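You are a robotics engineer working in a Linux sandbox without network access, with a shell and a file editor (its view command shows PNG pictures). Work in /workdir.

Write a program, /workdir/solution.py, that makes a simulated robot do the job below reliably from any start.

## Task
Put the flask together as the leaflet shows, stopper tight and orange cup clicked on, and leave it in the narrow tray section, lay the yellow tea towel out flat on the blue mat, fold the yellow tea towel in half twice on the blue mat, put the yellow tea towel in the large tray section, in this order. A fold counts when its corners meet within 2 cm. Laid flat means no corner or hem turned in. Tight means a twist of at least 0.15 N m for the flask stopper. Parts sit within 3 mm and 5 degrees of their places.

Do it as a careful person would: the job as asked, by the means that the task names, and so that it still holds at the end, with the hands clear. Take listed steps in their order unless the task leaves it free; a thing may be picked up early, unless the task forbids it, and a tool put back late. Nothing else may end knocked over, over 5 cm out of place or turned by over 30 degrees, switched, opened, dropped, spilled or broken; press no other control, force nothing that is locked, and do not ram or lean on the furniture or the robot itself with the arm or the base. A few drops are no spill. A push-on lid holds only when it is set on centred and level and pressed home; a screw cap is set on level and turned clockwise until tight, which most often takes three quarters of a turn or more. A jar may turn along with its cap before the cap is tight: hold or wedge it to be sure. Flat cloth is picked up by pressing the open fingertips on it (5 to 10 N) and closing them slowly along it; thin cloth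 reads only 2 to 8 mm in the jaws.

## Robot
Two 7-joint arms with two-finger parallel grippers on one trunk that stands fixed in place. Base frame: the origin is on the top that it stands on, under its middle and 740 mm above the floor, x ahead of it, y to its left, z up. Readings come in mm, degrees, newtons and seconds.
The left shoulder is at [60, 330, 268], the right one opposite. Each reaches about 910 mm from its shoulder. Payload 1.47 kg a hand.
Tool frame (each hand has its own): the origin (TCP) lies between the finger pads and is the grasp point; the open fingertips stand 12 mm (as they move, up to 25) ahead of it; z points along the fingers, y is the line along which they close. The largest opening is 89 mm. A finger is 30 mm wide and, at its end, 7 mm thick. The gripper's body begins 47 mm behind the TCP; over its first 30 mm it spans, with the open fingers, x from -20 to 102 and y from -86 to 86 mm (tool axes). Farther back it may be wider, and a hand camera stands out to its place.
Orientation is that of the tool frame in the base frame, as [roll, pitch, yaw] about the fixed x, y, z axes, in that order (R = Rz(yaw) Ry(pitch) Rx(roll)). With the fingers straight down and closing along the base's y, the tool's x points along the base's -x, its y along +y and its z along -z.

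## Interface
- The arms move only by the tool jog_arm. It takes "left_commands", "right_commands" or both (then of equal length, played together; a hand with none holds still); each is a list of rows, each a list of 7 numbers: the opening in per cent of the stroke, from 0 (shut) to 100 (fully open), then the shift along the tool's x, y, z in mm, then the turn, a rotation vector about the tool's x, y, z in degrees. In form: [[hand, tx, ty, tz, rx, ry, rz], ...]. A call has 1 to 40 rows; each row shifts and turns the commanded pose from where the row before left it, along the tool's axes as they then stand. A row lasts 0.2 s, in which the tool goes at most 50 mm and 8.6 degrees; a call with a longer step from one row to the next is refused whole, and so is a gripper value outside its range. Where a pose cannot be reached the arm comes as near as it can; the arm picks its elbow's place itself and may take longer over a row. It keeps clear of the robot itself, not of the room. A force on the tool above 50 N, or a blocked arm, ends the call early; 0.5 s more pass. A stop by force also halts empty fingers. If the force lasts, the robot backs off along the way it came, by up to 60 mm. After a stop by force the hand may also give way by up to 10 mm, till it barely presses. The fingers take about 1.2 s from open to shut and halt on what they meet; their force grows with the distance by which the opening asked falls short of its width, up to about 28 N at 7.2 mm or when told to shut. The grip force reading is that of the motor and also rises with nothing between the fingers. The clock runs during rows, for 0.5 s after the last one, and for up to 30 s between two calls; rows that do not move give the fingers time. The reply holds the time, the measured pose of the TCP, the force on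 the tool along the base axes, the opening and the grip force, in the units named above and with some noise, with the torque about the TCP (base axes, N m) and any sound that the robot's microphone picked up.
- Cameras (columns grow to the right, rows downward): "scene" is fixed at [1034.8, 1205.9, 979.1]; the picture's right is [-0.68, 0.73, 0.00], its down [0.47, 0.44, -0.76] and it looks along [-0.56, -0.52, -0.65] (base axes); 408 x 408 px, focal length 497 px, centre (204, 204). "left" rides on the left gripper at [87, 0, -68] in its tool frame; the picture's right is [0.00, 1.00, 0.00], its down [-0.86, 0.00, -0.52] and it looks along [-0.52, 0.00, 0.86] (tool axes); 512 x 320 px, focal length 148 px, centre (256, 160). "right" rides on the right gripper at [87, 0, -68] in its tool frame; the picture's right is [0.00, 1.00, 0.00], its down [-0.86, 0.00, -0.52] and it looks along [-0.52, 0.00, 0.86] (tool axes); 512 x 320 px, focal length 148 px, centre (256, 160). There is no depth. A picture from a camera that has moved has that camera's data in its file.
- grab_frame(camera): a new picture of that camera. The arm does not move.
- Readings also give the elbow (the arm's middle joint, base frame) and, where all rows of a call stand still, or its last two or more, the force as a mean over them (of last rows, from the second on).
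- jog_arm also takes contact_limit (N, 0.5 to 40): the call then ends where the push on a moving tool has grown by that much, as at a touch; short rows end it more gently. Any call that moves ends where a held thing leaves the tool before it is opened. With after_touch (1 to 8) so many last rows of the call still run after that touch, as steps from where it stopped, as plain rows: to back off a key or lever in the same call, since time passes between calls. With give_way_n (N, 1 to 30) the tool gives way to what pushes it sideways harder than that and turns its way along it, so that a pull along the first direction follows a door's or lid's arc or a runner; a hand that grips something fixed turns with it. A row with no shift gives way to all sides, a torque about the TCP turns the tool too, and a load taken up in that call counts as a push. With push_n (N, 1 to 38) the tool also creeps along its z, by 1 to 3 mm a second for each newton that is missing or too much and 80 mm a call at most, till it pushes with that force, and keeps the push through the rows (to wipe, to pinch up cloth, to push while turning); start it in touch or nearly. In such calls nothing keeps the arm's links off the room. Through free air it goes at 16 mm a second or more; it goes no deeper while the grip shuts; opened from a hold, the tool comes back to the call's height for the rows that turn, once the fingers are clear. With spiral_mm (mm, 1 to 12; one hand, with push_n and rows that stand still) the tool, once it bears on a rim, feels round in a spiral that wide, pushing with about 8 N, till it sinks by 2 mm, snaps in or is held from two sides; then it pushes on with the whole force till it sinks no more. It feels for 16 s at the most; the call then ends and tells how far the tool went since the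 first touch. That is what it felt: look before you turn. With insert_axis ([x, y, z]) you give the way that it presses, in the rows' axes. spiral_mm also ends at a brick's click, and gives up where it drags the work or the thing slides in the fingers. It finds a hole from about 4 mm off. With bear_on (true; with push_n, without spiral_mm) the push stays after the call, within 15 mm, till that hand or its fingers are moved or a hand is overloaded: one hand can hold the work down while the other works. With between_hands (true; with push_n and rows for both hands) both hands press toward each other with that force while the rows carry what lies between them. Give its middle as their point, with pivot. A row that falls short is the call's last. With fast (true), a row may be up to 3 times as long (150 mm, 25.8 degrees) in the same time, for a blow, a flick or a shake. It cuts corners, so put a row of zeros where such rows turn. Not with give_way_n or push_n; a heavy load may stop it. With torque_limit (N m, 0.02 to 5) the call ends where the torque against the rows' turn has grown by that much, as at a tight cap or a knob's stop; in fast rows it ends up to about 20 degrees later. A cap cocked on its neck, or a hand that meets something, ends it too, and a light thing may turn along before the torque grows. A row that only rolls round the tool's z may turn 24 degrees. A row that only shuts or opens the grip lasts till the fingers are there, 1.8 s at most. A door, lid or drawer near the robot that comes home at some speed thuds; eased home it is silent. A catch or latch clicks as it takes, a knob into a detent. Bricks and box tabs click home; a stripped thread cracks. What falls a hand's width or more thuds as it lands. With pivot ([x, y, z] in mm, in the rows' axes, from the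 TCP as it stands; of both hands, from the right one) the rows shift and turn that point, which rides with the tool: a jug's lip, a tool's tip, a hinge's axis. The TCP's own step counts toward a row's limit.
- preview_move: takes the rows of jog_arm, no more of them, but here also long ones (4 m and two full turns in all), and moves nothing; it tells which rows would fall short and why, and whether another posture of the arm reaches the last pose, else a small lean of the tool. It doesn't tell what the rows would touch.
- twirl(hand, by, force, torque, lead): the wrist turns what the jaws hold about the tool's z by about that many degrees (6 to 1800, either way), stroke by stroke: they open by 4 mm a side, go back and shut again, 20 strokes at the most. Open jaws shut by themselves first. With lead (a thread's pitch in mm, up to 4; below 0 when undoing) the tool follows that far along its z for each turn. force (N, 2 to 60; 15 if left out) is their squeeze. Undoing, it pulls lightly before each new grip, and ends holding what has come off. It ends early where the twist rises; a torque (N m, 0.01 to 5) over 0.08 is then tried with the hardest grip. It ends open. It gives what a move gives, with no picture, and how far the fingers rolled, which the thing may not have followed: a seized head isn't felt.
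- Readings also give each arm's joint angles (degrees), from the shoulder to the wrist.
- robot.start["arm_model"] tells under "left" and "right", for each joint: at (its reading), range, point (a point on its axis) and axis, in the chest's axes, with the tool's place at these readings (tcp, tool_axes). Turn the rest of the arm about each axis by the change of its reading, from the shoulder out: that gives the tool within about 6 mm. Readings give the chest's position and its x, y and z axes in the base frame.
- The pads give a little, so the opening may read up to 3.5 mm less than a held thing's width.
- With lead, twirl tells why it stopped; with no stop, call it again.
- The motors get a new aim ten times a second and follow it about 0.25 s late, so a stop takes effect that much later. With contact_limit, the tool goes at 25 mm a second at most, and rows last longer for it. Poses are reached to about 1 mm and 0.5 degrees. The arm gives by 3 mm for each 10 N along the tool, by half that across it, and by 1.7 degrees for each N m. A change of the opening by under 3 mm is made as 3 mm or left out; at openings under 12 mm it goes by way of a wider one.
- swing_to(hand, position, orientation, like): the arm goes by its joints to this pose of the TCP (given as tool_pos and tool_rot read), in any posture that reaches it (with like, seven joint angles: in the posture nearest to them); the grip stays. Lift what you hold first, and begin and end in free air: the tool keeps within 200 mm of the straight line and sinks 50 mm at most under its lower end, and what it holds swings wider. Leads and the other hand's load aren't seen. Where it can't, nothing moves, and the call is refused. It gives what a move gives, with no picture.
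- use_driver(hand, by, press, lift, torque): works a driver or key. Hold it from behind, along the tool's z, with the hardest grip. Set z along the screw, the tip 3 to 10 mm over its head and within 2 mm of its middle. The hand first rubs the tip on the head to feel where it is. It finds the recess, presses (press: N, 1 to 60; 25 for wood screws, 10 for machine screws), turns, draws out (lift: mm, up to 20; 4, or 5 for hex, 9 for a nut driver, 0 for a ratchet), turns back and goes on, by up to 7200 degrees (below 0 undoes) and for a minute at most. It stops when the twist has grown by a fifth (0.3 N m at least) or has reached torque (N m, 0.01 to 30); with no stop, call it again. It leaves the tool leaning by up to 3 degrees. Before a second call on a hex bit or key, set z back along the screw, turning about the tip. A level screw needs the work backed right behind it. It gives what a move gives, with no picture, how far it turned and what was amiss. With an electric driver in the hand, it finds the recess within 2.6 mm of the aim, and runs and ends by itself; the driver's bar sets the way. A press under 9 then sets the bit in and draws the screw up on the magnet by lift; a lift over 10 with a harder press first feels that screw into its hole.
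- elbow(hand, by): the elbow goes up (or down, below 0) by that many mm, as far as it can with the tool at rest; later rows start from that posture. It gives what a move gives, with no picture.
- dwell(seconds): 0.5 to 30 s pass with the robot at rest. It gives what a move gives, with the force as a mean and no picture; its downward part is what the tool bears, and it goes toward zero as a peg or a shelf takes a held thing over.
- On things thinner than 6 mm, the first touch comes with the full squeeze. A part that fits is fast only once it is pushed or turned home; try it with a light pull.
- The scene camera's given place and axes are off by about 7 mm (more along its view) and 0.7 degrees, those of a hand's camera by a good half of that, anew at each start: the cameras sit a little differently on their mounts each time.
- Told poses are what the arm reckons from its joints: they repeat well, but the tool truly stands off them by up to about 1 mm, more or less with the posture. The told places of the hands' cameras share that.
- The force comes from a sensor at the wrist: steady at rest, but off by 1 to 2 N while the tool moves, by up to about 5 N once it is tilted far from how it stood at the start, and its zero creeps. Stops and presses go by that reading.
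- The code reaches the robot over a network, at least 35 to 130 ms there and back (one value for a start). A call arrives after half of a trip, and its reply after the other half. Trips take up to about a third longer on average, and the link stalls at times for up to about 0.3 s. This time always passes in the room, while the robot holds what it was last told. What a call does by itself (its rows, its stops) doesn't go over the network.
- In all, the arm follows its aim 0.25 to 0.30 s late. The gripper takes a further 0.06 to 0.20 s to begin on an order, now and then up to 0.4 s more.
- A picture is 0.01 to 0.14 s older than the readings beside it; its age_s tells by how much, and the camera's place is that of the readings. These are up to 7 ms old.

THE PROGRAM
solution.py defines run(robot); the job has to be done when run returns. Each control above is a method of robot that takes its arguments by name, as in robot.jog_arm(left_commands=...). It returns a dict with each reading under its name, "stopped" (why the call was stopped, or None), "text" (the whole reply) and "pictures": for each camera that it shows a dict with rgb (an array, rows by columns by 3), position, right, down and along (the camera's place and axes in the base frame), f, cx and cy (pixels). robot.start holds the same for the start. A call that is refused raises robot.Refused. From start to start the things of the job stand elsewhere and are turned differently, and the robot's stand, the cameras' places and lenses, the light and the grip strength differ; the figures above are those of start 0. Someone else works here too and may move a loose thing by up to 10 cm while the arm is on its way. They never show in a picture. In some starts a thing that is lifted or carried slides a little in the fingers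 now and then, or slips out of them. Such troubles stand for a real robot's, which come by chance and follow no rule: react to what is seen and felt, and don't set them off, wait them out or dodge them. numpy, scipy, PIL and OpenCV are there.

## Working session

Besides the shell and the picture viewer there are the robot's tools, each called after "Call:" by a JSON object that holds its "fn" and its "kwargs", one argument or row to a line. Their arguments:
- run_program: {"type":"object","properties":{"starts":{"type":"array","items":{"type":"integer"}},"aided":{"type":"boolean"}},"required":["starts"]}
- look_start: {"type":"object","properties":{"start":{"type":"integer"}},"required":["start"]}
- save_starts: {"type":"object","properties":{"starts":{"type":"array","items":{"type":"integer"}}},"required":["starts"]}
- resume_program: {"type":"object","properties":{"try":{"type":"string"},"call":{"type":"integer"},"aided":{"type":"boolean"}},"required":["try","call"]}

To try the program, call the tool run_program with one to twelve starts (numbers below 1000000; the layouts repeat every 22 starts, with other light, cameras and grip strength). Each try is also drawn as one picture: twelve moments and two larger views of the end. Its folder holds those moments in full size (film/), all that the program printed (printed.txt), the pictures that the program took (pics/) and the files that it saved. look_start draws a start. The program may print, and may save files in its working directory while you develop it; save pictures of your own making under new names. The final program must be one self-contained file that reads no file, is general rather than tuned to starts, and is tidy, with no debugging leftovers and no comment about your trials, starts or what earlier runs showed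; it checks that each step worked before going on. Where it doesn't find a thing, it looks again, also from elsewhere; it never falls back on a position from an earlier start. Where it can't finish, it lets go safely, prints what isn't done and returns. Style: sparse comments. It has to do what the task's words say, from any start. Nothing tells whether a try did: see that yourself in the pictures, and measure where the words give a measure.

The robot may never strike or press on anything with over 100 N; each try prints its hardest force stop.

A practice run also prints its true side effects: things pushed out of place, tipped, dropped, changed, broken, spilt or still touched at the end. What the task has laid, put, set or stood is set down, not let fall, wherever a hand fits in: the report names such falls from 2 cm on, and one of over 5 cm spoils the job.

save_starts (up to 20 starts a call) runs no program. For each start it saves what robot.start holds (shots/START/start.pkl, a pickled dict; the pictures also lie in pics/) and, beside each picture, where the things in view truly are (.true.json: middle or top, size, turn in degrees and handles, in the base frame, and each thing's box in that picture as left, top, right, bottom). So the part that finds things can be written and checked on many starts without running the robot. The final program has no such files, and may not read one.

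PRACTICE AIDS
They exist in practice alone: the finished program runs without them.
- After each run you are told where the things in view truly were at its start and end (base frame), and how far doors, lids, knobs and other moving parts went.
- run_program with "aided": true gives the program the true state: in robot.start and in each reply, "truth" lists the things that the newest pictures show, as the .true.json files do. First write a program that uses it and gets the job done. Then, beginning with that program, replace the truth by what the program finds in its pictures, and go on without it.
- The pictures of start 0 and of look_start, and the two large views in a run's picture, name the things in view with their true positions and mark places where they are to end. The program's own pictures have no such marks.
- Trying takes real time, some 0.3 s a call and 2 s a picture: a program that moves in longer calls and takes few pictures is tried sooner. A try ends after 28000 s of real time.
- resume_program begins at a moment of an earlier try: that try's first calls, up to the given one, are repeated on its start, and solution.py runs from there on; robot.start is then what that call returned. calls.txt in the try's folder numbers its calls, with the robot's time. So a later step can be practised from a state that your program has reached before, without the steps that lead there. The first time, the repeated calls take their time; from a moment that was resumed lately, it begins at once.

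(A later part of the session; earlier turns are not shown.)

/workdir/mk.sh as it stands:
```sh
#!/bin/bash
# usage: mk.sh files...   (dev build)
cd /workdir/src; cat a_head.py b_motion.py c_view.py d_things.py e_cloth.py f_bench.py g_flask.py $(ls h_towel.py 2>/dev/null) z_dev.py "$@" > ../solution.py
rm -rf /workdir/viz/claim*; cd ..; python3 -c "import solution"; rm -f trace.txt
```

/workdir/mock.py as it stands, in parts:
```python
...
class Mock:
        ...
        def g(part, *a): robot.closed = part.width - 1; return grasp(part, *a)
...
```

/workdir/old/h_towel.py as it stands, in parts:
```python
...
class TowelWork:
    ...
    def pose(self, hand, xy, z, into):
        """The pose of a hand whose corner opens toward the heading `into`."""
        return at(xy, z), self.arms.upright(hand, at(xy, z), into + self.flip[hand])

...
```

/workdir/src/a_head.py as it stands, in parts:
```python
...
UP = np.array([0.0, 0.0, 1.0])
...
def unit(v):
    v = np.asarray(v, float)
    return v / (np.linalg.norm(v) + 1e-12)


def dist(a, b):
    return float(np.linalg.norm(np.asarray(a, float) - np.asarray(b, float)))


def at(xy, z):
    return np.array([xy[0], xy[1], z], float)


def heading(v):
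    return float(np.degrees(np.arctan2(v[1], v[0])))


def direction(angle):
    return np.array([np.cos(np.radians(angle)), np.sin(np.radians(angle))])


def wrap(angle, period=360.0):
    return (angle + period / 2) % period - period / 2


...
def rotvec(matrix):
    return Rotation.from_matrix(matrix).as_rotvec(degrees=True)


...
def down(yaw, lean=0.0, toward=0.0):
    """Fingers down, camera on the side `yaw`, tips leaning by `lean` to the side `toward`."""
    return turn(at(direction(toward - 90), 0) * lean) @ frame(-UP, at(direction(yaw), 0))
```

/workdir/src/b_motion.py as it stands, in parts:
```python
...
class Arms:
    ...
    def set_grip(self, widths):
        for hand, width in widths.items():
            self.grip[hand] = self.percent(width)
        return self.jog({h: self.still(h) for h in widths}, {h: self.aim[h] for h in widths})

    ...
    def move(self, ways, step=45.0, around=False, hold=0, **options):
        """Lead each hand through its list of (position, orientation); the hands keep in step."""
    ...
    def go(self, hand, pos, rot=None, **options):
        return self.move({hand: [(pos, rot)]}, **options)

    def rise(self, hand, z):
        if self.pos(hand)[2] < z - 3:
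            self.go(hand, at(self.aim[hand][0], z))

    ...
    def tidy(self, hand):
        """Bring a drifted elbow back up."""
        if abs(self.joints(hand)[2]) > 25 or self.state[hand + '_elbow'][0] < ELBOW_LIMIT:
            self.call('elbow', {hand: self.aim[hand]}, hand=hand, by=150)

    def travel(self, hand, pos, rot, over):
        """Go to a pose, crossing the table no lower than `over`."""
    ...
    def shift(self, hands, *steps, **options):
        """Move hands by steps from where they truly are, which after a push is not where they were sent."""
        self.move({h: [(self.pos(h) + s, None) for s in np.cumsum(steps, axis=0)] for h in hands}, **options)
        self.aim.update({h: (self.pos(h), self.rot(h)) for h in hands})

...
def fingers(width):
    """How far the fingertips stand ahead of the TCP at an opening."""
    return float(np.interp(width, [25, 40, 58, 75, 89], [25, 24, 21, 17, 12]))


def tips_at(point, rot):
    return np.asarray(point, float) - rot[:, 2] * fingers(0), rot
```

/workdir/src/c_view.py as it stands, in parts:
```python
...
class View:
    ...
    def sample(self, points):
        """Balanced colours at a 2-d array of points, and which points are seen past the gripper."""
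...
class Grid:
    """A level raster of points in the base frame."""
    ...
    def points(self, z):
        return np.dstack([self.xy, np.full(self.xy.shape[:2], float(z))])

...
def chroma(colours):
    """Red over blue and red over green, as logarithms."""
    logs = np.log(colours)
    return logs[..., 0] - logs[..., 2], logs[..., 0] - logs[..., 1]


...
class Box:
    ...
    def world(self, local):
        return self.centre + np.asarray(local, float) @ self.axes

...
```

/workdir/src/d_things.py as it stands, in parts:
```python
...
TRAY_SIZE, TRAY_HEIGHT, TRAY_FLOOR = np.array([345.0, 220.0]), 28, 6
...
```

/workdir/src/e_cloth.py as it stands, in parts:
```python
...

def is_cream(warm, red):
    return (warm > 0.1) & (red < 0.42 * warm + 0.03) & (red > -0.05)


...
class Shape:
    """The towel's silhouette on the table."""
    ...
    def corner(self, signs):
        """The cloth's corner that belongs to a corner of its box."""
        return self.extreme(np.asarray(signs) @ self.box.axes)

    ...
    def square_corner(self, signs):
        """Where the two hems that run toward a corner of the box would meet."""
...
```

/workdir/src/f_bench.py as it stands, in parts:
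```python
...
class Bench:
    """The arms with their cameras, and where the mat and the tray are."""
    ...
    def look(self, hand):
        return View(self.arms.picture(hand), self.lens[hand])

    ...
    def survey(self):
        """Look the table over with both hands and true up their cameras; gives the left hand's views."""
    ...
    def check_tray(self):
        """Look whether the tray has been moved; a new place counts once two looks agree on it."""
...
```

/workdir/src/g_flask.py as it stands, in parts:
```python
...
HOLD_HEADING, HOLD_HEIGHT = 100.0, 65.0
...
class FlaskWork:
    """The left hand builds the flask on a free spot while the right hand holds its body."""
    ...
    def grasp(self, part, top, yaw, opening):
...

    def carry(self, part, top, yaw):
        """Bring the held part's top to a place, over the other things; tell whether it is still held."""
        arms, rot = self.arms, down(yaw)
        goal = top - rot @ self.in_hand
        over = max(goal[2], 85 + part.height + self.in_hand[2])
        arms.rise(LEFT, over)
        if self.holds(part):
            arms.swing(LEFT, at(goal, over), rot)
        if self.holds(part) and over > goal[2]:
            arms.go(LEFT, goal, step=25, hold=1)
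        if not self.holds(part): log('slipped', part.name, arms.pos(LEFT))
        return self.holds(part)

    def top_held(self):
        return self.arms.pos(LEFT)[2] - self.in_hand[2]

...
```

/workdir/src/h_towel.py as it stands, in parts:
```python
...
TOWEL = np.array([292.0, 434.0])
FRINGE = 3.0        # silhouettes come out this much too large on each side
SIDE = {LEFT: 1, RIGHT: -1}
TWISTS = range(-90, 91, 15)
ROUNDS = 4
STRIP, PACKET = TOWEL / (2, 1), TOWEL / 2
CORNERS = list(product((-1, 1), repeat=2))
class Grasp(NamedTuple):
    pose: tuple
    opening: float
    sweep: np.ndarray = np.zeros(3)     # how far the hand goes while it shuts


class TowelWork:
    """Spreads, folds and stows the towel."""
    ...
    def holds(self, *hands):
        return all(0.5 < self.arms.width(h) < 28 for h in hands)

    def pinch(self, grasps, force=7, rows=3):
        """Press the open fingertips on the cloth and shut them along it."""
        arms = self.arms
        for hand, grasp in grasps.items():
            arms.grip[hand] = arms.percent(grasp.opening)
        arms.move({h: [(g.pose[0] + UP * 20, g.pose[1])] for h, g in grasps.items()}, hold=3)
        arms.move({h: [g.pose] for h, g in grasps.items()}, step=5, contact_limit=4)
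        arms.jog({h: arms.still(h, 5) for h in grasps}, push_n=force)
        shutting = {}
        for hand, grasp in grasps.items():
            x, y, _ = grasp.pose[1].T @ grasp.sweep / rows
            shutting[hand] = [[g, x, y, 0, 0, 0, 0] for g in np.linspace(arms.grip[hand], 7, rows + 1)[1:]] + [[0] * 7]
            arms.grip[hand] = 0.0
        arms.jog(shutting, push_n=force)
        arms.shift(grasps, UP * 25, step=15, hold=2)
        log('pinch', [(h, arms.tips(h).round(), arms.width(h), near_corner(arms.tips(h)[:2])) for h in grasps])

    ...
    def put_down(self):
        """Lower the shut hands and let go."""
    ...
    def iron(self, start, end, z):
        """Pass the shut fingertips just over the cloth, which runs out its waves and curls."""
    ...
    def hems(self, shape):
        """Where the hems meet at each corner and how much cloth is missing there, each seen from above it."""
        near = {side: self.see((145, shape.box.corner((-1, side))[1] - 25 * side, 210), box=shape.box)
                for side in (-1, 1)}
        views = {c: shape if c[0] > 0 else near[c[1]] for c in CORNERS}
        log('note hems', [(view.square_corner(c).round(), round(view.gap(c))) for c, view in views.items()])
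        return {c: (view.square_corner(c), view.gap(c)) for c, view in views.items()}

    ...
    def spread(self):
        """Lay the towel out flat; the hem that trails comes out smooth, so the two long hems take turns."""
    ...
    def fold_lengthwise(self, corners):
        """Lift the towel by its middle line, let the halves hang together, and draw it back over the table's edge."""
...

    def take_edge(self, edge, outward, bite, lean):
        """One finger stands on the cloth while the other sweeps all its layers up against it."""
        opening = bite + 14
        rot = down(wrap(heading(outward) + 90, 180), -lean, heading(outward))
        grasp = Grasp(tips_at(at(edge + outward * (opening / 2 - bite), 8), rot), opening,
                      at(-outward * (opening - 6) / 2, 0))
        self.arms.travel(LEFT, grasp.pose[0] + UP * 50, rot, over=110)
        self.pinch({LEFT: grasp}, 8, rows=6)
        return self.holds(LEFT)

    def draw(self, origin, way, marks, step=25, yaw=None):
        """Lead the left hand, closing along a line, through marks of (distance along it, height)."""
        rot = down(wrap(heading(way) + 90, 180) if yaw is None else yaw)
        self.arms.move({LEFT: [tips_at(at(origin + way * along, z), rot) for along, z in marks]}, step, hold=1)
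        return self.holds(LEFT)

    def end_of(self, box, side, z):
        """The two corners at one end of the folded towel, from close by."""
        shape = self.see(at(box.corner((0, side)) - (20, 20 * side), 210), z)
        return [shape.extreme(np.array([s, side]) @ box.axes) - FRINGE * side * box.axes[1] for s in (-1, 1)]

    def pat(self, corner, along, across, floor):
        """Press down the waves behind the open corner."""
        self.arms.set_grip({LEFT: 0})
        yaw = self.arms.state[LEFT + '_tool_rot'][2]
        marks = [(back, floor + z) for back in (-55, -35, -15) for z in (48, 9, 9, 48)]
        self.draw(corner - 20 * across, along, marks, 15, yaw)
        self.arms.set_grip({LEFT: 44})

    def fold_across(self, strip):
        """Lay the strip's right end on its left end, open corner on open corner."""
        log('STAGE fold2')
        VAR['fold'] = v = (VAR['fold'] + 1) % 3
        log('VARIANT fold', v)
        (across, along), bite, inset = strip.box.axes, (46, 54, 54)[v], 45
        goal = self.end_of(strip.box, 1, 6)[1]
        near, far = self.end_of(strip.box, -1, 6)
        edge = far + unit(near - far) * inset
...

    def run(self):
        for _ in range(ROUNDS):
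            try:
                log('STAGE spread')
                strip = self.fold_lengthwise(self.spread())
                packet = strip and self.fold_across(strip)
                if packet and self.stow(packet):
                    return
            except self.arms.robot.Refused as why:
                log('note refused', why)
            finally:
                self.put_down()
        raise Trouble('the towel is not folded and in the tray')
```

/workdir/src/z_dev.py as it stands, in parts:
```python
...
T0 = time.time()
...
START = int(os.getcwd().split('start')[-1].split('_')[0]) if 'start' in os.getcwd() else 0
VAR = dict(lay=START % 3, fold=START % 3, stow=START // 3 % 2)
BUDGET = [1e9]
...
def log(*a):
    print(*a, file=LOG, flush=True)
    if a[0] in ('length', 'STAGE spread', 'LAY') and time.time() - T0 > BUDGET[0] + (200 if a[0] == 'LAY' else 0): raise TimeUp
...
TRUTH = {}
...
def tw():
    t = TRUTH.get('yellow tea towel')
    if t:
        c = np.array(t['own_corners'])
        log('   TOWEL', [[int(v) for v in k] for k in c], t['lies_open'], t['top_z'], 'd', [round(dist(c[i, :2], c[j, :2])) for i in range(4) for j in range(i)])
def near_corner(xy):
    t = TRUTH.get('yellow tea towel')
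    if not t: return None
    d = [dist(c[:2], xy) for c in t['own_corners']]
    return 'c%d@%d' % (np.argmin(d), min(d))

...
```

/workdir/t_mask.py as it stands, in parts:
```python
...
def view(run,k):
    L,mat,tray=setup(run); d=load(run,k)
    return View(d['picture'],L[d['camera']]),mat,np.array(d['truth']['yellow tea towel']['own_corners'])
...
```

```bash
cd /workdir && python3 - <<'E'
s=open('src/h_towel.py').read()
def rep(a,b):
    global s
    assert s.count(a)==1,(s.count(a),a)
    s=s.replace(a,b)
rep("""    sweep: np.ndarray = np.zeros(3)     # how far the hand goes while it shuts
""","""    shut: tuple = None      # the pose that the hand goes to while it shuts
""")
rep("""        arms.move({h: [g.pose] for h, g in grasps.items()}, step=5, contact_limit=4)
""","""        arms.move({h: [(g.pose[0] - UP * (fingers(0) - fingers(g.opening)), None)] for h, g in grasps.items()},
                  step=5, contact_limit=4)
""")
rep("""            x, y, _ = grasp.pose[1].T @ grasp.sweep / rows
            shutting[hand] = [[g, x, y, 0, 0, 0, 0] for g in np.linspace(arms.grip[hand], 7, rows + 1)[1:]] + [[0] * 7]
""","""            (p0, r0), (p1, r1) = grasp.pose, grasp.shut or grasp.pose
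            row = np.r_[r0.T @ (p1 - p0) * (1, 1, 0), rotvec(r0.T @ r1)] / rows
            shutting[hand] = [[g, *row] for g in np.linspace(arms.grip[hand], 7, rows + 1)[1:]] + [[0] * 7]
""")
a=s.index("    def take_edge("); b=s.index("    def draw(")
s=s[:a]+'''    def take_edge(self, edge, outward, bite, leans):
        """One finger stands on the cloth while the other sweeps all its layers up against it."""
        openings, yaw = (bite + 14, 6), wrap(heading(outward) + 90, 180)
        start, shut = [tips_at(at(edge + outward * (opening / 2 - bite), 8), down(yaw, -lean, heading(outward)))
                       for opening, lean in zip(openings, leans)]
        self.arms.travel(LEFT, start[0] + UP * 50, start[1], over=110)
        self.pinch({LEFT: Grasp(start, openings[0], shut)}, 8, rows=6)
        return self.holds(LEFT)

'''+s[b:]
a=s.index("    def fold_across("); b=s.index("    def run(")
s=s[:a]+'''    def examine(self, corner, along, across, floor):
        """Look down on the folded towel's open corner."""
        rot = down(heading(across))
        self.arms.travel(LEFT, at(corner - 70 * along - 107 * across, 170), rot, over=170)
        packet = Shape(self.bench.look(LEFT), self.mat, floor + 9)
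        tw(); log('box', packet.box.centre.round(), packet.box.size.round(), round(packet.box.yaw))
        return packet

    def fold_across(self, strip):
        """Lay the strip's right end on its left end, open corner on open corner."""
        log('STAGE fold2')
        VAR['fold'] = v = (VAR['fold'] + 1) % 3
        log('VARIANT fold', v)
        (across, along), bite, inset = strip.box.axes, (46, 46, 34)[v], 40
        goal = self.end_of(strip.box, 1, 6)[1]
        near, far = self.end_of(strip.box, -1, 6)
        edge = far + unit(near - far) * inset
        if not self.take_edge(edge, -along, bite, ((5, 5), (1.8, 4.5), (2.2, 4.5))[v]):
            return None
        log('note', near, far, goal)
        line = goal - across * inset
        self.draw(line, along, [(-340, 90), (-284, 130)])
        self.bench.look(LEFT); tw()
        if not self.draw(line, along, [(-230, 170), (-130, 110), (-24 - bite, 55)]):
            return None
        self.draw(line, along, [(9 - bite, 16)], 20)
        self.bench.look(LEFT); tw()
        self.arms.set_grip({LEFT: 36})
        self.draw(line, along, [(24 - bite, 20), (22, 20), (32, 50), (10, 100)], 12)
        self.examine(goal, along, across, 1)
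        side = goal - across * 14
        self.iron(side - along * 75, side + along * 25, 20)
        return self.examine(goal, along, across, 1)

    def carry(self, packet, corner, along, across, floor):
        """Hang the folded towel from its open end, which keeps the corners together, and lay it down elsewhere."""
        VAR['stow'] = v = (VAR['stow'] + 1) % 3
        log('VARIANT stow', v)
        bite, inset = (68, 70, 52)[v], 58
        edge = packet.box.corner((1, 1)) - (inset + FRINGE, FRINGE) @ packet.box.axes
        outward = packet.box.axes[1]
        if not self.take_edge(edge, outward, bite, ((6, 6), (2.8, 7), (3.5, 7))[v]):
            return None
        if not self.draw(edge, -outward, [(110, 100), (150, 170), (150, 235)]):
            return None
        self.bench.look(LEFT); tw()
        line, yaw = (corner - inset * across, along), heading(across)
        hanging, end = 212 - bite + floor, 12 - bite
        self.draw(*line, [(-192, 235)], 30, yaw)
        self.draw(*line, [(-200, hanging + 30)], 15, yaw)
        self.draw(*line, [(-204, hanging + 6), (-172, hanging - 18), (end - 58, floor + 66), (end - 23, floor + 38),
                          (end, floor + 34)], 16, yaw)
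        self.bench.look(LEFT); tw()
        self.arms.set_grip({LEFT: 70})
        self.arms.shift([LEFT], UP * 50)
        self.examine(corner, along, across, floor)
        self.pat(corner, along, across, floor)
        return self.examine(corner, along, across, floor)

    def stow(self, packet):
        log('STAGE stow')
        self.bench.check_tray()
        tray = self.bench.tray
        packet = self.examine(packet.box.corner((1, 1)), *packet.box.axes[::-1], 1)
        return self.carry(packet, tray.world((142, -76)), tray.axes[0], -tray.axes[1], TRAY_FLOOR)

'''+s[b:]
rep("""        log('note hems',""","""        log('note stripes', near[-1].stripes((-1, -1)).round(1), near_corner(shape.corner((-1, -1))))
        log('note hems',""")
open('src/h_towel.py','w').write(s)

s=open('src/e_cloth.py').read()
s=s.replace("def is_cream(","FRINGE = 3.0        # silhouettes come out this much too large on each side\nCHECK = 40.0        # the pitch of the towel's stripes\n\n\ndef is_cream(",1)
s+='''
    def stripes(self, signs):
        """How far from the hems the first stripes run at a corner."""
        grid = Grid((12, 12), (12 + 2 * CHECK,) * 2, 2.0)
        xy = self.square_corner(signs) - (grid.xy + FRINGE) * signs @ self.box.axes
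        warm = chroma(self.view.sample(np.dstack([xy, grid.points(self.z)[..., 2]]))[0])[0]
        waves = np.sum(-warm[..., None] * np.exp(2j * np.pi * grid.xy / CHECK), axis=(0, 1))
        return np.angle(waves) / (2 * np.pi) % 1 * CHECK
'''
open('src/e_cloth.py','w').write(s)
s=open('src/h_towel.py').read()
rep("FRINGE = 3.0        # silhouettes come out this much too large on each side\n","")
open('src/h_towel.py','w').write(s)

s=open('src/g_flask.py').read()
a=s.index("    def carry("); b=s.index("    def top_held(")
s=s[:a]+'''    def carry(self, part, top, yaw):
        """Bring the held part's top to a place, just clear of the other things; tell whether it is still held."""
        arms, rot = self.arms, down(yaw)
        goal = top - rot @ self.in_hand
        low = 66 + part.height + self.in_hand[2]
        turning = goal[:2] + direction(HOLD_HEADING) * (165 if goal[2] > low else 0)
        arms.rise(LEFT, low)
        for pos in at(turning, low), at(turning, goal[2]), goal:
            if self.holds(part):
                arms.go(LEFT, pos, rot, step=28, around=True, hold=1)
                arms.tidy(LEFT)
        if not self.holds(part): log('slipped', part.name, arms.pos(LEFT))
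        return self.holds(part)

'''+s[b:]
open('src/g_flask.py','w').write(s)
s=open('src/z_dev.py').read()
s=s.replace("stow=START // 3 % 2","stow=START // 3 % 3")
s+='''
def mismatch():
    c = TRUTH['yellow tea towel']['own_corners']
    return max(dist(a[:2], b[:2]) for a in c for b in c)
'''
open('src/z_dev.py','w').write(s)
E
cat > src/x1.py <<'E'


def run(robot):
    BUDGET[0] = 3700
    bench = Bench(robot)
    try:
        FlaskWork(bench, bench.survey()).run()
    except (Trouble, robot.Refused) as why:
        print('Flask:', why)
        return
    work = TowelWork(bench)
    while time.time() - T0 < BUDGET[0] - 450:
        try:
            log('STAGE spread')
            strip = work.fold_lengthwise(work.spread())
            packet = strip and work.fold_across(strip)
            for count in range(3):
                if not packet or mismatch() > 23:
                    break
                if count < 2:
                    log('STAGE relay')
                    packet = work.carry(packet, np.array([work.far - 32, work.middle + 200]), np.array([0, 1.]), np.array([1., 0]), 1)
                else:
                    work.stow(packet)
        except (Trouble, robot.Refused) as why:
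            log('note refused', why)
        except TimeUp:
            break
        finally:
            work.put_down()
E
sed -n 60,100p mock.py
```

```text
        P = dict(zip(PARTS, np.array([(84, 646), (169, 645), (248, 626), (356, 645), (500, 694.)])))
        S.find_parts = lambda *a: dict(P); S.find_top = lambda v, p, near, z: near
        work = FlaskWork(bench, [None])
        grasp = work.grasp
        def g(part, *a): robot.closed = part.width - 1; return grasp(part, *a)
        work.grasp = g
        press = work.press
        def pr(part, f): robot.closed = 0; press(part, f); return True
        work.press = pr
        work.run(); print('calls', robot.n)
    if 't' in sys.argv[1]:
        robot.closed = 3
        work = TowelWork(bench)
        def poly(p): POLY[0] = np.array(p) + (0, d)
        poly([(230, 300), (320, 270), (335, 511), (200, 400)]); shape = work.overview()
        poly([(205, 570), (300, 240), (440, 130), (420, 300)]); print(work.take_diagonal(shape))
        poly([(225, 610), (225, 100), (450, 230), (350, 350), (450, 460)]); print(work.take_long_hem())
        work.lay(1, True)
        for way, p in ((-1, rect(220, 515, 115, 552)), (-1, rect(220, 515, 115, 552)), (-1, rect(220, 515, 115, 552)), (1, rect(155, 452, 115, 552))):
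            poly(p); shape = work.overview()
            work.take_corners(shape, {h: shape.corner((way, side)) for h, side in SIDE.items()}); work.lay(way)
        print(work.lies_as(shape, TOWEL, 16, 12)); flat = work.smooth(shape); [work.iron(xy - 50 * np.array(c), xy + 10 * np.array(c), 7.5) for c, xy in flat.items()]; poly(rect(288, 441, 112, 550)); strip = work.fold_lengthwise(flat)
        print([work.fold_across(strip) for _ in range(3)])
        poly(rect(288, 441, 335, 555)); work.stow(work.overview()); print('calls', robot.n)
        poly(rect(230, 400, 740, 900)); work.retrieve()
        work.take({LEFT: (np.array([300., 400]), np.zeros(2), 0)}); work.put_down()
if __name__ == '__main__': main()
```

```bash
cd /workdir && sed -i 's/^S.Shape.runs_along.*/&\nS.Shape.stripes = lambda *a: np.array([20., 23])/' mock.py && ./mk.sh x1.py && python3 mock.py ft 2>&1 | cut -c1-200; rm -f trace.txt
```

```text
mat 327
calls 128
True
True
True
STAGE fold1
STAGE fold2
STAGE fold2
STAGE fold2
[<solution.Shape object at 0x7fca84383150>, <solution.Shape object at 0x7fca71c71d30>, <solution.Shape object at 0x7fca71c19eb0>]
STAGE stow
calls 396
mat 277
calls 128
True
True
True
STAGE fold1
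STAGE fold2
STAGE fold2
STAGE fold2
[<solution.Shape object at 0x7fca71c19fd0>, <solution.Shape object at 0x7fca71c1a060>, <solution.Shape object at 0x7fca71c19f40>]
STAGE stow
calls 396
```

Call:
{"fn": "run_program", "kwargs": {
  "starts": [57,58,59,60,61,62,63,64,65,66,67,68],
  "aided": true
}}

```text
start 57: the program ran to its end; ended at 1663 s after 766 calls; force stops 0; side effects: none; picture: runs/056_start57/film.png
truly, at the start (base frame, mm): narrow tray section top [175.0, 823.0, 6.0], turned 93.0 degrees; flask body middle [120.0, 658.0, 68.0], turned -94.0 degrees; tea strainer middle [450.0, 645.0, 21.0], turned -120.0 degrees; white cup middle [319.0, 632.0, 20.0], turned 102.0 degrees; flask stopper middle [393.0, 649.0, 16.0], turned 77.0 degrees; orange cup middle [201.0, 646.0, 26.0], turned 98.0 degrees; yellow tea towel middle [289.0, 390.0, 20.0], its own corners [[330.0, 377.0, 2.0], [289.0, 297.0, 3.0], [311.0, 383.0, 42.0], [320.0, 551.0, 2.0]], 26% lying open; blue mat top [267.0, 327.0, 1.0], turned 90.0 degrees; large tray section top [344.0, 832.0, 6.0], turned 93.0 degrees; green shorts middle [281.0, -72.0, 30.0], its own corners (two of the hem, then the upper outer ends) [[232.0, -30.0, 1.0], [252.0, -138.0, 1.0], [270.0, -158.0, 35.0], [178.0, -68.0, 2.0]], the middle of its top edge [308.0, -154.0, 49.0], 23% lying open; flask leaflet middle [-86.0, 649.0, 133.0], turned 90.0 degrees; picnic tray middle [302.0, 830.0, 14.0], turned 93.0 degrees
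truly, at the end (base frame, mm): narrow tray section top [175.0, 823.0, 6.0], turned 93.0 degrees; flask body middle [173.0, 871.0, 74.0], turned -105.0 degrees; orange cup middle [173.0, 871.0, 144.0], turned 99.0 degrees; yellow tea towel middle [304.0, 416.0, 12.0], its own corners [[213.0, 659.0, 1.0], [278.0, 480.0, 10.0], [342.0, 233.0, 10.0], [417.0, 338.0, 2.0]], 40% lying open; blue mat top [267.0, 327.0, 1.0], turned 90.0 degrees; large tray section top [344.0, 832.0, 6.0], turned 93.0 degrees; picnic tray middle [302.0, 830.0, 14.0], turned 93.0 degrees; flask leaflet middle [-86.0, 649.0, 133.0], turned 90.0 degrees; green shorts middle [281.0, -72.0, 30.0], its own corners (two of the hem, then the upper outer ends) [[232.0, -30.0, 1.0], [252.0, -138.0, 1.0], [270.0, -158.0, 35.0], [178.0, -68.0, 2.0]], the middle of its top edge [308.0, -154.0, 49.0], 23% lying open

start 58: the program ran to its end; ended at 27 s after 18 calls; force stops 0; side effects: none; picture: runs/056_start58/film.png
truly, at the start (base frame, mm): narrow tray section top [149.0, 790.0, 6.0], turned 90.0 degrees; flask body middle [136.0, 625.0, 68.0], turned -32.0 degrees; tea strainer middle [458.0, 636.0, 21.0], turned 97.0 degrees; white cup middle [308.0, 632.0, 20.0], turned 91.0 degrees; flask stopper middle [373.0, 637.0, 16.0], turned -154.0 degrees; orange cup middle [237.0, 623.0, 26.0], turned 172.0 degrees; yellow tea towel middle [284.0, 381.0, 22.0], its own corners [[330.0, 365.0, 2.0], [276.0, 288.0, 2.0], [311.0, 390.0, 53.0], [295.0, 526.0, 2.0]], 24% lying open; blue mat top [267.0, 327.0, 1.0], turned 90.0 degrees; large tray section top [318.0, 790.0, 6.0], turned 90.0 degrees; flask leaflet middle [-78.0, 678.0, 133.0], turned 90.0 degrees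; green shorts middle [281.0, -72.0, 30.0], its own corners (two of the hem, then the upper outer ends) [[232.0, -30.0, 1.0], [252.0, -138.0, 1.0], [270.0, -158.0, 35.0], [178.0, -68.0, 2.0]], the middle of its top edge [308.0, -154.0, 49.0], 23% lying open; picnic tray middle [276.0, 790.0, 14.0], turned 90.0 degrees
truly, at the end (base frame, mm): narrow tray section top [149.0, 790.0, 6.0], turned 90.0 degrees; flask body middle [136.0, 625.0, 68.0], turned -32.0 degrees; tea strainer middle [458.0, 636.0, 21.0], turned 97.0 degrees; white cup middle [308.0, 632.0, 20.0], turned 91.0 degrees; flask stopper middle [373.0, 637.0, 16.0], turned -154.0 degrees; orange cup middle [237.0, 623.0, 26.0], turned 172.0 degrees; yellow tea towel middle [284.0, 381.0, 22.0], its own corners [[330.0, 365.0, 2.0], [276.0, 288.0, 2.0], [311.0, 390.0, 53.0], [295.0, 526.0, 2.0]], 24% lying open; blue mat top [267.0, 327.0, 1.0], turned 90.0 degrees; large tray section top [318.0, 790.0, 6.0], turned 90.0 degrees; green shorts middle [281.0, -72.0, 30.0], its own corners (two of the hem, then the upper outer ends) [[232.0, -30.0, 1.0], [252.0, -138.0, 1.0], [270.0, -158.0, 35.0], [178.0, -68.0, 2.0]], the middle of its top edge [308.0, -154.0, 49.0], 23% lying open; folded beige shorts middle [286.0, -433.0, 24.0], turned 91.0 degrees; folded blue shorts middle [294.0, -430.0, 8.0], turned 89.0 degrees; picnic tray middle [276.0, 790.0, 14.0], turned 90.0 degrees
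Flask: the tray is partly hidden

start 59: the program ran to its end; ended at 1414 s after 695 calls; force stops 0; side effects: none; picture: runs/056_start59/film.png
truly, at the start (base frame, mm): narrow tray section top [158.0, 829.0, 6.0], turned 84.0 degrees; flask body middle [135.0, 643.0, 68.0], turned 93.0 degrees; tea strainer middle [480.0, 614.0, 21.0], turned 31.0 degrees; white cup middle [318.0, 637.0, 20.0], turned 96.0 degrees; flask stopper middle [390.0, 653.0, 16.0], turned 177.0 degrees; orange cup middle [231.0, 635.0, 26.0], turned 93.0 degrees; yellow tea towel middle [230.0, 423.0, 21.0], its own corners [[259.0, 395.0, 2.0], [186.0, 344.0, 2.0], [239.0, 411.0, 42.0], [272.0, 566.0, 2.0]], 23% lying open; blue mat top [267.0, 327.0, 1.0], turned 90.0 degrees; large tray section top [326.0, 812.0, 6.0], turned 84.0 degrees; flask leaflet middle [-47.0, 656.0, 133.0], turned 93.0 degrees; green shorts middle [281.0, -72.0, 30.0], its own corners (two of the hem, then the upper outer ends) [[232.0, -30.0, 1.0], [252.0, -138.0, 1.0], [270.0, -158.0, 35.0], [178.0, -68.0, 2.0]], the middle of its top edge [308.0, -154.0, 49.0], 23% lying open; picnic tray middle [284.0, 816.0, 14.0], turned 84.0 degrees
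truly, at the end (base frame, mm): narrow tray section top [158.0, 829.0, 6.0], turned 84.0 degrees; flask body middle [162.0, 876.0, 74.0], turned 94.0 degrees; orange cup middle [162.0, 876.0, 144.0], turned 94.0 degrees; yellow tea towel middle [367.0, 443.0, 8.0], its own corners [[427.0, 435.0, 25.0], [421.0, 446.0, 23.0], [436.0, 503.0, 15.0], [420.0, 537.0, 2.0]], 23% lying open; blue mat top [267.0, 327.0, 1.0], turned 90.0 degrees; large tray section top [326.0, 812.0, 6.0], turned 84.0 degrees; green shorts middle [281.0, -72.0, 30.0], its own corners (two of the hem, then the upper outer ends) [[232.0, -30.0, 1.0], [252.0, -138.0, 1.0], [270.0, -158.0, 35.0], [178.0, -68.0, 2.0]], the middle of its top edge [308.0, -154.0, 49.0], 23% lying open; picnic tray middle [284.0, 816.0, 14.0], turned 84.0 degrees; flask leaflet middle [-47.0, 656.0, 133.0], turned 93.0 degrees; folded beige shorts middle [286.0, -433.0, 24.0], turned 91.0 degrees; folded blue shorts middle [294.0, -430.0, 8.0], turned 89.0 degrees

start 60: the program ran to its end; ended at 1598 s after 741 calls; force stops 0; side effects: none; picture: runs/056_start60/film.png
truly, at the start (base frame, mm): narrow tray section top [138.0, 829.0, 6.0], turned 87.0 degrees; flask body middle [116.0, 644.0, 68.0], turned -44.0 degrees; tea strainer middle [450.0, 677.0, 21.0], turned 90.0 degrees; white cup middle [338.0, 649.0, 20.0], turned 99.0 degrees; flask stopper middle [408.0, 594.0, 16.0], turned 120.0 degrees; orange cup middle [224.0, 640.0, 26.0], turned 88.0 degrees; yellow tea towel middle [269.0, 352.0, 21.0], its own corners [[315.0, 305.0, 3.0], [224.0, 270.0, 4.0], [270.0, 329.0, 55.0], [381.0, 471.0, 2.0]], 25% lying open; blue mat top [267.0, 327.0, 1.0], turned 90.0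 degrees; large tray section top [307.0, 821.0, 6.0], turned 87.0 degrees; flask leaflet middle [-52.0, 699.0, 133.0], turned 87.0 degrees; green shorts middle [281.0, -72.0, 30.0], its own corners (two of the hem, then the upper outer ends) [[232.0, -30.0, 1.0], [252.0, -138.0, 1.0], [270.0, -158.0, 35.0], [178.0, -68.0, 2.0]], the middle of its top edge [308.0, -154.0, 49.0], 23% lying open; picnic tray middle [265.0, 823.0, 14.0], turned 87.0 degrees
truly, at the end (base frame, mm): narrow tray section top [138.0, 829.0, 6.0], turned 87.0 degrees; flask body middle [138.0, 875.0, 74.0], turned -45.0 degrees; orange cup middle [138.0, 875.0, 144.0], turned 88.0 degrees; yellow tea towel middle [375.0, 441.0, 8.0], its own corners [[426.0, 557.0, 3.0], [415.0, 533.0, 25.0], [437.0, 553.0, 2.0], [441.0, 539.0, 5.0]], 25% lying open; blue mat top [267.0, 327.0, 1.0], turned 90.0 degrees; large tray section top [307.0, 821.0, 6.0], turned 87.0 degrees; green shorts middle [281.0, -72.0, 30.0], its own corners (two of the hem, then the upper outer ends) [[232.0, -30.0, 1.0], [252.0, -138.0, 1.0], [270.0, -158.0, 35.0], [178.0, -68.0, 2.0]], the middle of its top edge [308.0, -154.0, 49.0], 23% lying open; picnic tray middle [265.0, 823.0, 14.0], turned 87.0 degrees; folded beige shorts middle [286.0, -433.0, 24.0], turned 91.0 degrees; flask leaflet middle [-52.0, 699.0, 133.0], turned 87.0 degrees; folded blue shorts middle [294.0, -430.0, 8.0], turned 89.0 degrees

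start 61: the program ran to its end; ended at 2280 s after 1183 calls; force stops 0; side effects: picnic towel on the floor; picture: runs/056_start61/film.png
truly, at the start (base frame, mm): narrow tray section top [172.0, 830.0, 6.0], turned 88.0 degrees; flask body middle [128.0, 652.0, 68.0], turned -20.0 degrees; tea strainer middle [414.0, 673.0, 21.0], turned -101.0 degrees; white cup middle [287.0, 634.0, 20.0], turned 95.0 degrees; flask stopper middle [380.0, 619.0, 16.0], turned -177.0 degrees; orange cup middle [213.0, 640.0, 26.0], turned 89.0 degrees; yellow tea towel middle [282.0, 376.0, 18.0], its own corners [[333.0, 358.0, 2.0], [281.0, 281.0, 2.0], [179.0, 363.0, 2.0], [316.0, 547.0, 2.0]], 30% lying open; blue mat top [267.0, 327.0, 1.0], turned 90.0 degrees; large tray section top [341.0, 824.0, 6.0], turned 88.0 degrees; flask leaflet middle [-51.0, 660.0, 133.0], turned 89.0 degrees; green shorts middle [281.0, -72.0, 30.0], its own corners (two of the hem, then the upper outer ends) [[232.0, -30.0, 1.0], [252.0, -138.0, 1.0], [270.0, -158.0, 35.0], [178.0, -68.0, 2.0]], the middle of its top edge [308.0, -154.0, 49.0], 23% lying open; picnic tray middle [299.0, 825.0, 14.0], turned 88.0 degrees
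truly, at the end (base frame, mm): narrow tray section top [172.0, 830.0, 6.0], turned 88.0 degrees; flask body middle [176.0, 880.0, 74.0], turned -16.0 degrees; orange cup middle [176.0, 880.0, 144.0], turned 89.0 degrees; yellow tea towel middle [527.0, 357.0, -728.0], its own corners [[471.0, 494.0, -731.0], [383.0, 379.0, -715.0], [472.0, 335.0, -735.0], [720.0, 337.0, -712.0]], 40% lying open; blue mat top [267.0, 327.0, 1.0], turned 90.0 degrees; large tray section top [341.0, 824.0, 6.0], turned 88.0 degrees; green shorts middle [281.0, -72.0, 30.0], its own corners (two of the hem, then the upper outer ends) [[232.0, -30.0, 1.0], [252.0, -138.0, 1.0], [270.0, -158.0, 35.0], [178.0, -68.0, 2.0]], the middle of its top edge [308.0, -154.0, 49.0], 23% lying open; folded beige shorts middle [286.0, -433.0, 24.0], turned 91.0 degrees; folded blue shorts middle [294.0, -430.0, 8.0], turned 89.0 degrees

start 62: the program ran to its end; ended at 1859 s after 903 calls; force stops 0; side effects: none; picture: runs/056_start62/film.png
truly, at the start (base frame, mm): narrow tray section top [142.0, 826.0, 6.0], turned 91.0 degrees; flask body middle [112.0, 646.0, 68.0], turned 37.0 degrees; tea strainer middle [464.0, 669.0, 21.0], turned 69.0 degrees; white cup middle [414.0, 608.0, 21.0], turned -89.0 degrees; flask stopper middle [345.0, 643.0, 16.0], turned -1.0 degrees; orange cup middle [259.0, 636.0, 26.0], turned 91.0 degrees; yellow tea towel middle [291.0, 354.0, 21.0], its own corners [[334.0, 321.0, 2.0], [238.0, 284.0, 2.0], [261.0, 337.0, 66.0], [383.0, 510.0, 2.0]], 27% lying open; blue mat top [267.0, 327.0, 1.0], turned 90.0 degrees; large tray section top [311.0, 829.0, 6.0], turned 91.0 degrees; flask leaflet middle [-51.0, 694.0, 133.0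], turned 93.0 degrees; green shorts middle [281.0, -72.0, 30.0], its own corners (two of the hem, then the upper outer ends) [[232.0, -30.0, 1.0], [252.0, -138.0, 1.0], [270.0, -158.0, 35.0], [178.0, -68.0, 2.0]], the middle of its top edge [308.0, -154.0, 49.0], 23% lying open; picnic tray middle [269.0, 828.0, 14.0], turned 91.0 degrees
truly, at the end (base frame, mm): narrow tray section top [142.0, 826.0, 6.0], turned 91.0 degrees; flask body middle [143.0, 873.0, 74.0], turned 45.0 degrees; orange cup middle [143.0, 873.0, 144.0], turned 90.0 degrees; yellow tea towel middle [304.0, 833.0, 19.0], its own corners [[413.0, 763.0, 9.0], [403.0, 775.0, 7.0], [398.0, 768.0, 7.0], [264.0, 820.0, 9.0]], 23% lying open; blue mat top [267.0, 327.0, 1.0], turned 90.0 degrees; large tray section top [311.0, 829.0, 6.0], turned 91.0 degrees; picnic tray middle [269.0, 828.0, 14.0], turned 91.0 degrees; green shorts middle [281.0, -72.0, 30.0], its own corners (two of the hem, then the upper outer ends) [[232.0, -30.0, 1.0], [252.0, -138.0, 1.0], [270.0, -158.0, 35.0], [178.0, -68.0, 2.0]], the middle of its top edge [308.0, -154.0, 49.0], 23% lying open; long divider middle [172.0, 1161.0, 27.0], turned 180.0 degrees; short divider middle [172.0, 1193.0, 27.0], turned 180.0 degrees; short divider middle [172.0, 1225.0, 27.0], turned 180.0 degrees; folded beige shorts middle [286.0, -433.0, 24.0], turned 91.0 degrees; flask leaflet middle [-51.0, 694.0, 133.0], turned 93.0 degrees; divider stand middle [172.0, 1225.0, 10.0], turned 90.0 degrees; folded blue shorts middle [294.0, -430.0, 8.0], turned 89.0 degrees

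start 63: the program ran to its end; ended at 1492 s after 735 calls; force stops 0; side effects: none; picture: runs/056_start63/film.png
truly, at the start (base frame, mm): narrow tray section top [158.0, 763.0, 6.0], turned 92.0 degrees; flask body middle [145.0, 584.0, 68.0], turned -56.0 degrees; tea strainer middle [328.0, 618.0, 21.0], turned 49.0 degrees; white cup middle [462.0, 594.0, 20.0], turned -23.0 degrees; flask stopper middle [364.0, 556.0, 16.0], turned 92.0 degrees; orange cup middle [261.0, 597.0, 26.0], turned 0.0 degrees; yellow tea towel middle [277.0, 322.0, 17.0], its own corners [[305.0, 285.0, 2.0], [222.0, 251.0, 2.0], [173.0, 357.0, 2.0], [409.0, 437.0, 2.0]], 32% lying open; blue mat top [267.0, 277.0, 1.0], turned 90.0 degrees; large tray section top [326.0, 767.0, 6.0], turned 92.0 degrees; flask leaflet middle [-47.0, 622.0, 133.0], turned 91.0 degrees; green shorts middle [281.0, -122.0, 30.0], its own corners (two of the hem, then the upper outer ends) [[232.0, -80.0, 1.0], [252.0, -188.0, 1.0], [270.0, -208.0, 35.0], [178.0, -118.0, 2.0]], the middle of its top edge [308.0, -204.0, 49.0], 23% lying open; picnic tray middle [284.0, 766.0, 14.0], turned 92.0 degrees
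truly, at the end (base frame, mm): narrow tray section top [158.0, 763.0, 6.0], turned 92.0 degrees; flask body middle [157.0, 806.0, 74.0], turned -47.0 degrees; orange cup middle [157.0, 806.0, 144.0], turned 60.0 degrees; yellow tea towel middle [372.0, 384.0, 7.0], its own corners [[443.0, 461.0, 10.0], [442.0, 462.0, 19.0], [437.0, 444.0, 2.0], [431.0, 471.0, 13.0]], 24% lying open; blue mat top [267.0, 277.0, 1.0], turned 90.0 degrees; large tray section top [326.0, 767.0, 6.0], turned 92.0 degrees; green shorts middle [281.0, -122.0, 30.0], its own corners (two of the hem, then the upper outer ends) [[232.0, -80.0, 1.0], [252.0, -188.0, 1.0], [270.0, -208.0, 35.0], [178.0, -118.0, 2.0]], the middle of its top edge [308.0, -204.0, 49.0], 23% lying open; picnic tray middle [284.0, 766.0, 14.0], turned 92.0 degrees; flask leaflet middle [-47.0, 622.0, 133.0], turned 91.0 degrees

start 64: the program ran to its end; ended at 1602 s after 766 calls; force stops 0; side effects: none; picture: runs/056_start64/film.png
truly, at the start (base frame, mm): narrow tray section top [145.0, 821.0, 6.0], turned 91.0 degrees; flask body middle [145.0, 660.0, 68.0], turned 76.0 degrees; tea strainer middle [459.0, 668.0, 21.0], turned -154.0 degrees; white cup middle [307.0, 633.0, 20.0], turned 93.0 degrees; flask stopper middle [381.0, 658.0, 16.0], turned 87.0 degrees; orange cup middle [236.0, 643.0, 26.0], turned 85.0 degrees; yellow tea towel middle [281.0, 424.0, 18.0], its own corners [[301.0, 397.0, 2.0], [241.0, 341.0, 2.0], [296.0, 432.0, 42.0], [291.0, 579.0, 2.0]], 29% lying open; blue mat top [267.0, 327.0, 1.0], turned 90.0 degrees; large tray section top [314.0, 826.0, 6.0], turned 91.0 degrees; flask leaflet middle [-72.0, 688.0, 133.0], turned 87.0 degrees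; picnic tray middle [272.0, 824.0, 14.0], turned 91.0 degrees; green shorts middle [281.0, -72.0, 30.0], its own corners (two of the hem, then the upper outer ends) [[232.0, -30.0, 1.0], [252.0, -138.0, 1.0], [270.0, -158.0, 35.0], [178.0, -68.0, 2.0]], the middle of its top edge [308.0, -154.0, 49.0], 23% lying open
truly, at the end (base frame, mm): narrow tray section top [145.0, 821.0, 6.0], turned 91.0 degrees; flask body middle [147.0, 869.0, 74.0], turned 72.0 degrees; orange cup middle [147.0, 869.0, 144.0], turned 83.0 degrees; yellow tea towel middle [260.0, 280.0, 4.0], its own corners [[358.0, 42.0, 11.0], [94.0, 112.0, 12.0], [171.0, 524.0, 6.0], [417.0, 449.0, 16.0]], 92% lying open; blue mat top [267.0, 327.0, 1.0], turned 90.0 degrees; large tray section top [314.0, 826.0, 6.0], turned 91.0 degrees; green shorts middle [281.0, -72.0, 30.0], its own corners (two of the hem, then the upper outer ends) [[232.0, -30.0, 1.0], [252.0, -138.0, 1.0], [270.0, -158.0, 35.0], [178.0, -68.0, 2.0]], the middle of its top edge [308.0, -154.0, 49.0], 23% lying open; folded beige shorts middle [286.0, -433.0, 24.0], turned 91.0 degrees; picnic tray middle [272.0, 824.0, 14.0], turned 91.0 degrees; folded blue shorts middle [294.0, -430.0, 8.0], turned 89.0 degrees

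start 65: the program ran to its end; ended at 1510 s after 738 calls; force stops 0; side effects: none; picture: runs/056_start65/film.png
truly, at the start (base frame, mm): narrow tray section top [153.0, 820.0, 6.0], turned 92.0 degrees; flask body middle [124.0, 654.0, 68.0], turned -93.0 degrees; tea strainer middle [464.0, 656.0, 21.0], turned 147.0 degrees; white cup middle [302.0, 663.0, 20.0], turned -167.0 degrees; flask stopper middle [384.0, 611.0, 16.0], turned 38.0 degrees; orange cup middle [214.0, 650.0, 26.0], turned -109.0 degrees; yellow tea towel middle [288.0, 377.0, 17.0], its own corners [[332.0, 346.0, 2.0], [266.0, 285.0, 2.0], [205.0, 333.0, 10.0], [284.0, 527.0, 2.0]], 30% lying open; blue mat top [267.0, 327.0, 1.0], turned 90.0 degrees; large tray section top [321.0, 826.0, 6.0], turned 92.0 degrees; flask leaflet middle [-45.0, 664.0, 133.0], turned 87.0 degrees; green shorts middle [281.0, -72.0, 30.0], its own corners (two of the hem, then the upper outer ends) [[232.0, -30.0, 1.0], [252.0, -138.0, 1.0], [270.0, -158.0, 35.0], [178.0, -68.0, 2.0]], the middle of its top edge [308.0, -154.0, 49.0], 23% lying open; picnic tray middle [280.0, 825.0, 14.0], turned 92.0 degrees
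truly, at the end (base frame, mm): narrow tray section top [153.0, 821.0, 6.0], turned 92.0 degrees; flask body middle [152.0, 865.0, 74.0], turned -105.0 degrees; orange cup middle [152.0, 865.0, 144.0], turned -59.0 degrees; yellow tea towel middle [290.0, 461.0, 10.0], its own corners [[356.0, 240.0, 6.0], [344.0, 269.0, 4.0], [214.0, 617.0, 1.0], [233.0, 524.0, 2.0]], 36% lying open; blue mat top [267.0, 327.0, 1.0], turned 90.0 degrees; large tray section top [321.0, 826.0, 6.0], turned 92.0 degrees; flask leaflet middle [-45.0, 664.0, 133.0], turned 87.0 degrees; picnic tray middle [280.0, 825.0, 14.0], turned 92.0 degrees; green shorts middle [281.0, -72.0, 30.0], its own corners (two of the hem, then the upper outer ends) [[232.0, -30.0, 1.0], [252.0, -138.0, 1.0], [270.0, -158.0, 35.0], [178.0, -68.0, 2.0]], the middle of its top edge [308.0, -154.0, 49.0], 23% lying open

start 66: the program ran to its end; ended at 1568 s after 775 calls; force stops 0; side effects: none; picture: runs/056_start66/film.png
truly, at the start (base frame, mm): narrow tray section top [136.0, 811.0, 6.0], turned 91.0 degrees; flask body middle [148.0, 599.0, 69.0], turned 172.0 degrees; tea strainer middle [475.0, 618.0, 21.0], turned 49.0 degrees; white cup middle [315.0, 630.0, 20.0], turned 86.0 degrees; flask stopper middle [421.0, 658.0, 16.0], turned 103.0 degrees; orange cup middle [236.0, 651.0, 26.0], turned 92.0 degrees; yellow tea towel middle [268.0, 377.0, 19.0], its own corners [[317.0, 342.0, 2.0], [230.0, 299.0, 2.0], [272.0, 347.0, 39.0], [307.0, 548.0, 2.0]], 26% lying open; blue mat top [267.0, 327.0, 1.0], turned 90.0 degrees; large tray section top [305.0, 814.0, 6.0], turned 91.0 degrees; flask leaflet middle [-54.0, 677.0, 133.0], turned 88.0 degrees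; green shorts middle [281.0, -72.0, 30.0], its own corners (two of the hem, then the upper outer ends) [[232.0, -30.0, 1.0], [252.0, -138.0, 1.0], [270.0, -158.0, 35.0], [178.0, -68.0, 2.0]], the middle of its top edge [308.0, -154.0, 49.0], 23% lying open; picnic tray middle [263.0, 813.0, 14.0], turned 91.0 degrees
truly, at the end (base frame, mm): narrow tray section top [136.0, 811.0, 6.0], turned 91.0 degrees; flask body middle [137.0, 854.0, 74.0], turned 165.0 degrees; orange cup middle [137.0, 854.0, 144.0], turned 162.0 degrees; yellow tea towel middle [336.0, 440.0, 11.0], its own corners [[308.0, 402.0, 4.0], [228.0, 632.0, 1.0], [328.0, 335.0, 4.0], [505.0, 341.0, -26.0]], 42% lying open; blue mat top [267.0, 327.0, 1.0], turned 90.0 degrees; large tray section top [305.0, 814.0, 6.0], turned 91.0 degrees; picnic tray middle [263.0, 813.0, 14.0], turned 91.0 degrees; flask leaflet middle [-54.0, 677.0, 133.0], turned 88.0 degrees; green shorts middle [281.0, -72.0, 30.0], its own corners (two of the hem, then the upper outer ends) [[232.0, -30.0, 1.0], [252.0, -138.0, 1.0], [270.0, -158.0, 35.0], [178.0, -68.0, 2.0]], the middle of its top edge [308.0, -154.0, 49.0], 23% lying open

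start 67: the program ran to its end; ended at 1557 s after 746 calls; force stops 1, the hardest at 61 N; side effects: none; picture: runs/056_start67/film.png
truly, at the start (base frame, mm): narrow tray section top [153.0, 777.0, 6.0], turned 89.0 degrees; flask body middle [123.0, 606.0, 68.0], turned -93.0 degrees; tea strainer middle [488.0, 498.0, 21.0], turned 26.0 degrees; white cup middle [411.0, 600.0, 20.0], turned 16.0 degrees; flask stopper middle [303.0, 589.0, 16.0], turned 112.0 degrees; orange cup middle [205.0, 606.0, 26.0], turned 107.0 degrees; yellow tea towel middle [307.0, 326.0, 22.0], its own corners [[324.0, 290.0, 2.0], [247.0, 247.0, 6.0], [317.0, 298.0, 38.0], [418.0, 430.0, 2.0]], 24% lying open; blue mat top [267.0, 277.0, 1.0], turned 90.0 degrees; large tray section top [322.0, 773.0, 6.0], turned 89.0 degrees; flask leaflet middle [-40.0, 652.0, 133.0], turned 89.0 degrees; green shorts middle [281.0, -122.0, 30.0], its own corners (two of the hem, then the upper outer ends) [[232.0, -80.0, 1.0], [252.0, -188.0, 1.0], [270.0, -208.0, 35.0], [178.0, -118.0, 2.0]], the middle of its top edge [308.0, -204.0, 49.0], 23% lying open; picnic tray middle [280.0, 774.0, 14.0], turned 89.0 degrees
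truly, at the end (base frame, mm): narrow tray section top [153.0, 777.0, 6.0], turned 89.0 degrees; flask body middle [155.0, 821.0, 74.0], turned -100.0 degrees; orange cup middle [155.0, 821.0, 144.0], turned 151.0 degrees; yellow tea towel middle [379.0, 416.0, 6.0], its own corners [[444.0, 510.0, 4.0], [444.0, 507.0, 2.0], [451.0, 517.0, 26.0], [435.0, 524.0, 11.0]], 26% lying open; blue mat top [267.0, 277.0, 1.0], turned 90.0 degrees; large tray section top [322.0, 773.0, 6.0], turned 89.0 degrees; green shorts middle [279.0, -120.0, 30.0], its own corners (two of the hem, then the upper outer ends) [[232.0, -80.0, 1.0], [252.0, -188.0, 1.0], [270.0, -208.0, 35.0], [178.0, -118.0, 2.0]], the middle of its top edge [308.0, -203.0, 50.0], 24% lying open; picnic tray middle [280.0, 774.0, 14.0], turned 89.0 degrees

start 68: the program ran to its end; ended at 8051 s after 4611 calls; force stops 9, the hardest at 50 N; side effects: picnic towel on the floor; picture: runs/056_start68/film.png
truly, at the start (base frame, mm): narrow tray section top [130.0, 823.0, 6.0], turned 86.0 degrees; flask body middle [106.0, 649.0, 68.0], turned -89.0 degrees; tea strainer middle [500.0, 694.0, 21.0], turned 52.0 degrees; white cup middle [308.0, 642.0, 20.0], turned 81.0 degrees; flask stopper middle [429.0, 644.0, 16.0], turned 40.0 degrees; orange cup middle [199.0, 641.0, 26.0], turned -113.0 degrees; yellow tea towel middle [230.0, 400.0, 20.0], its own corners [[256.0, 375.0, 2.0], [186.0, 320.0, 2.0], [237.0, 408.0, 27.0], [278.0, 554.0, 2.0]], 26% lying open; blue mat top [267.0, 327.0, 1.0], turned 90.0 degrees; large tray section top [299.0, 812.0, 6.0], turned 86.0 degrees; flask leaflet middle [-73.0, 646.0, 133.0], turned 91.0 degrees; green shorts middle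 [281.0, -72.0, 30.0], its own corners (two of the hem, then the upper outer ends) [[232.0, -30.0, 1.0], [252.0, -138.0, 1.0], [270.0, -158.0, 35.0], [178.0, -68.0, 2.0]], the middle of its top edge [308.0, -154.0, 49.0], 23% lying open; picnic tray middle [257.0, 815.0, 14.0], turned 86.0 degrees
truly, at the end (base frame, mm): narrow tray section top [130.0, 823.0, 6.0], turned 86.0 degrees; flask body middle [137.0, 867.0, 74.0], turned -91.0 degrees; orange cup middle [137.0, 867.0, 144.0], turned -153.0 degrees; yellow tea towel middle [601.0, 432.0, -730.0], its own corners [[805.0, 494.0, -739.0], [595.0, 479.0, -716.0], [408.0, 379.0, -734.0], [648.0, 286.0, -739.0]], 47% lying open; blue mat top [267.0, 327.0, 1.0], turned 90.0 degrees; large tray section top [299.0, 812.0, 6.0], turned 86.0 degrees; green shorts middle [281.0, -72.0, 30.0], its own corners (two of the hem, then the upper outer ends) [[232.0, -30.0, 1.0], [252.0, -138.0, 1.0], [270.0, -158.0, 35.0], [178.0, -68.0, 2.0]], the middle of its top edge [308.0, -154.0, 49.0], 23% lying open; folded beige shorts middle [286.0, -433.0, 24.0], turned 91.0 degrees; folded blue shorts middle [294.0, -430.0, 8.0], turned 89.0 degrees
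```

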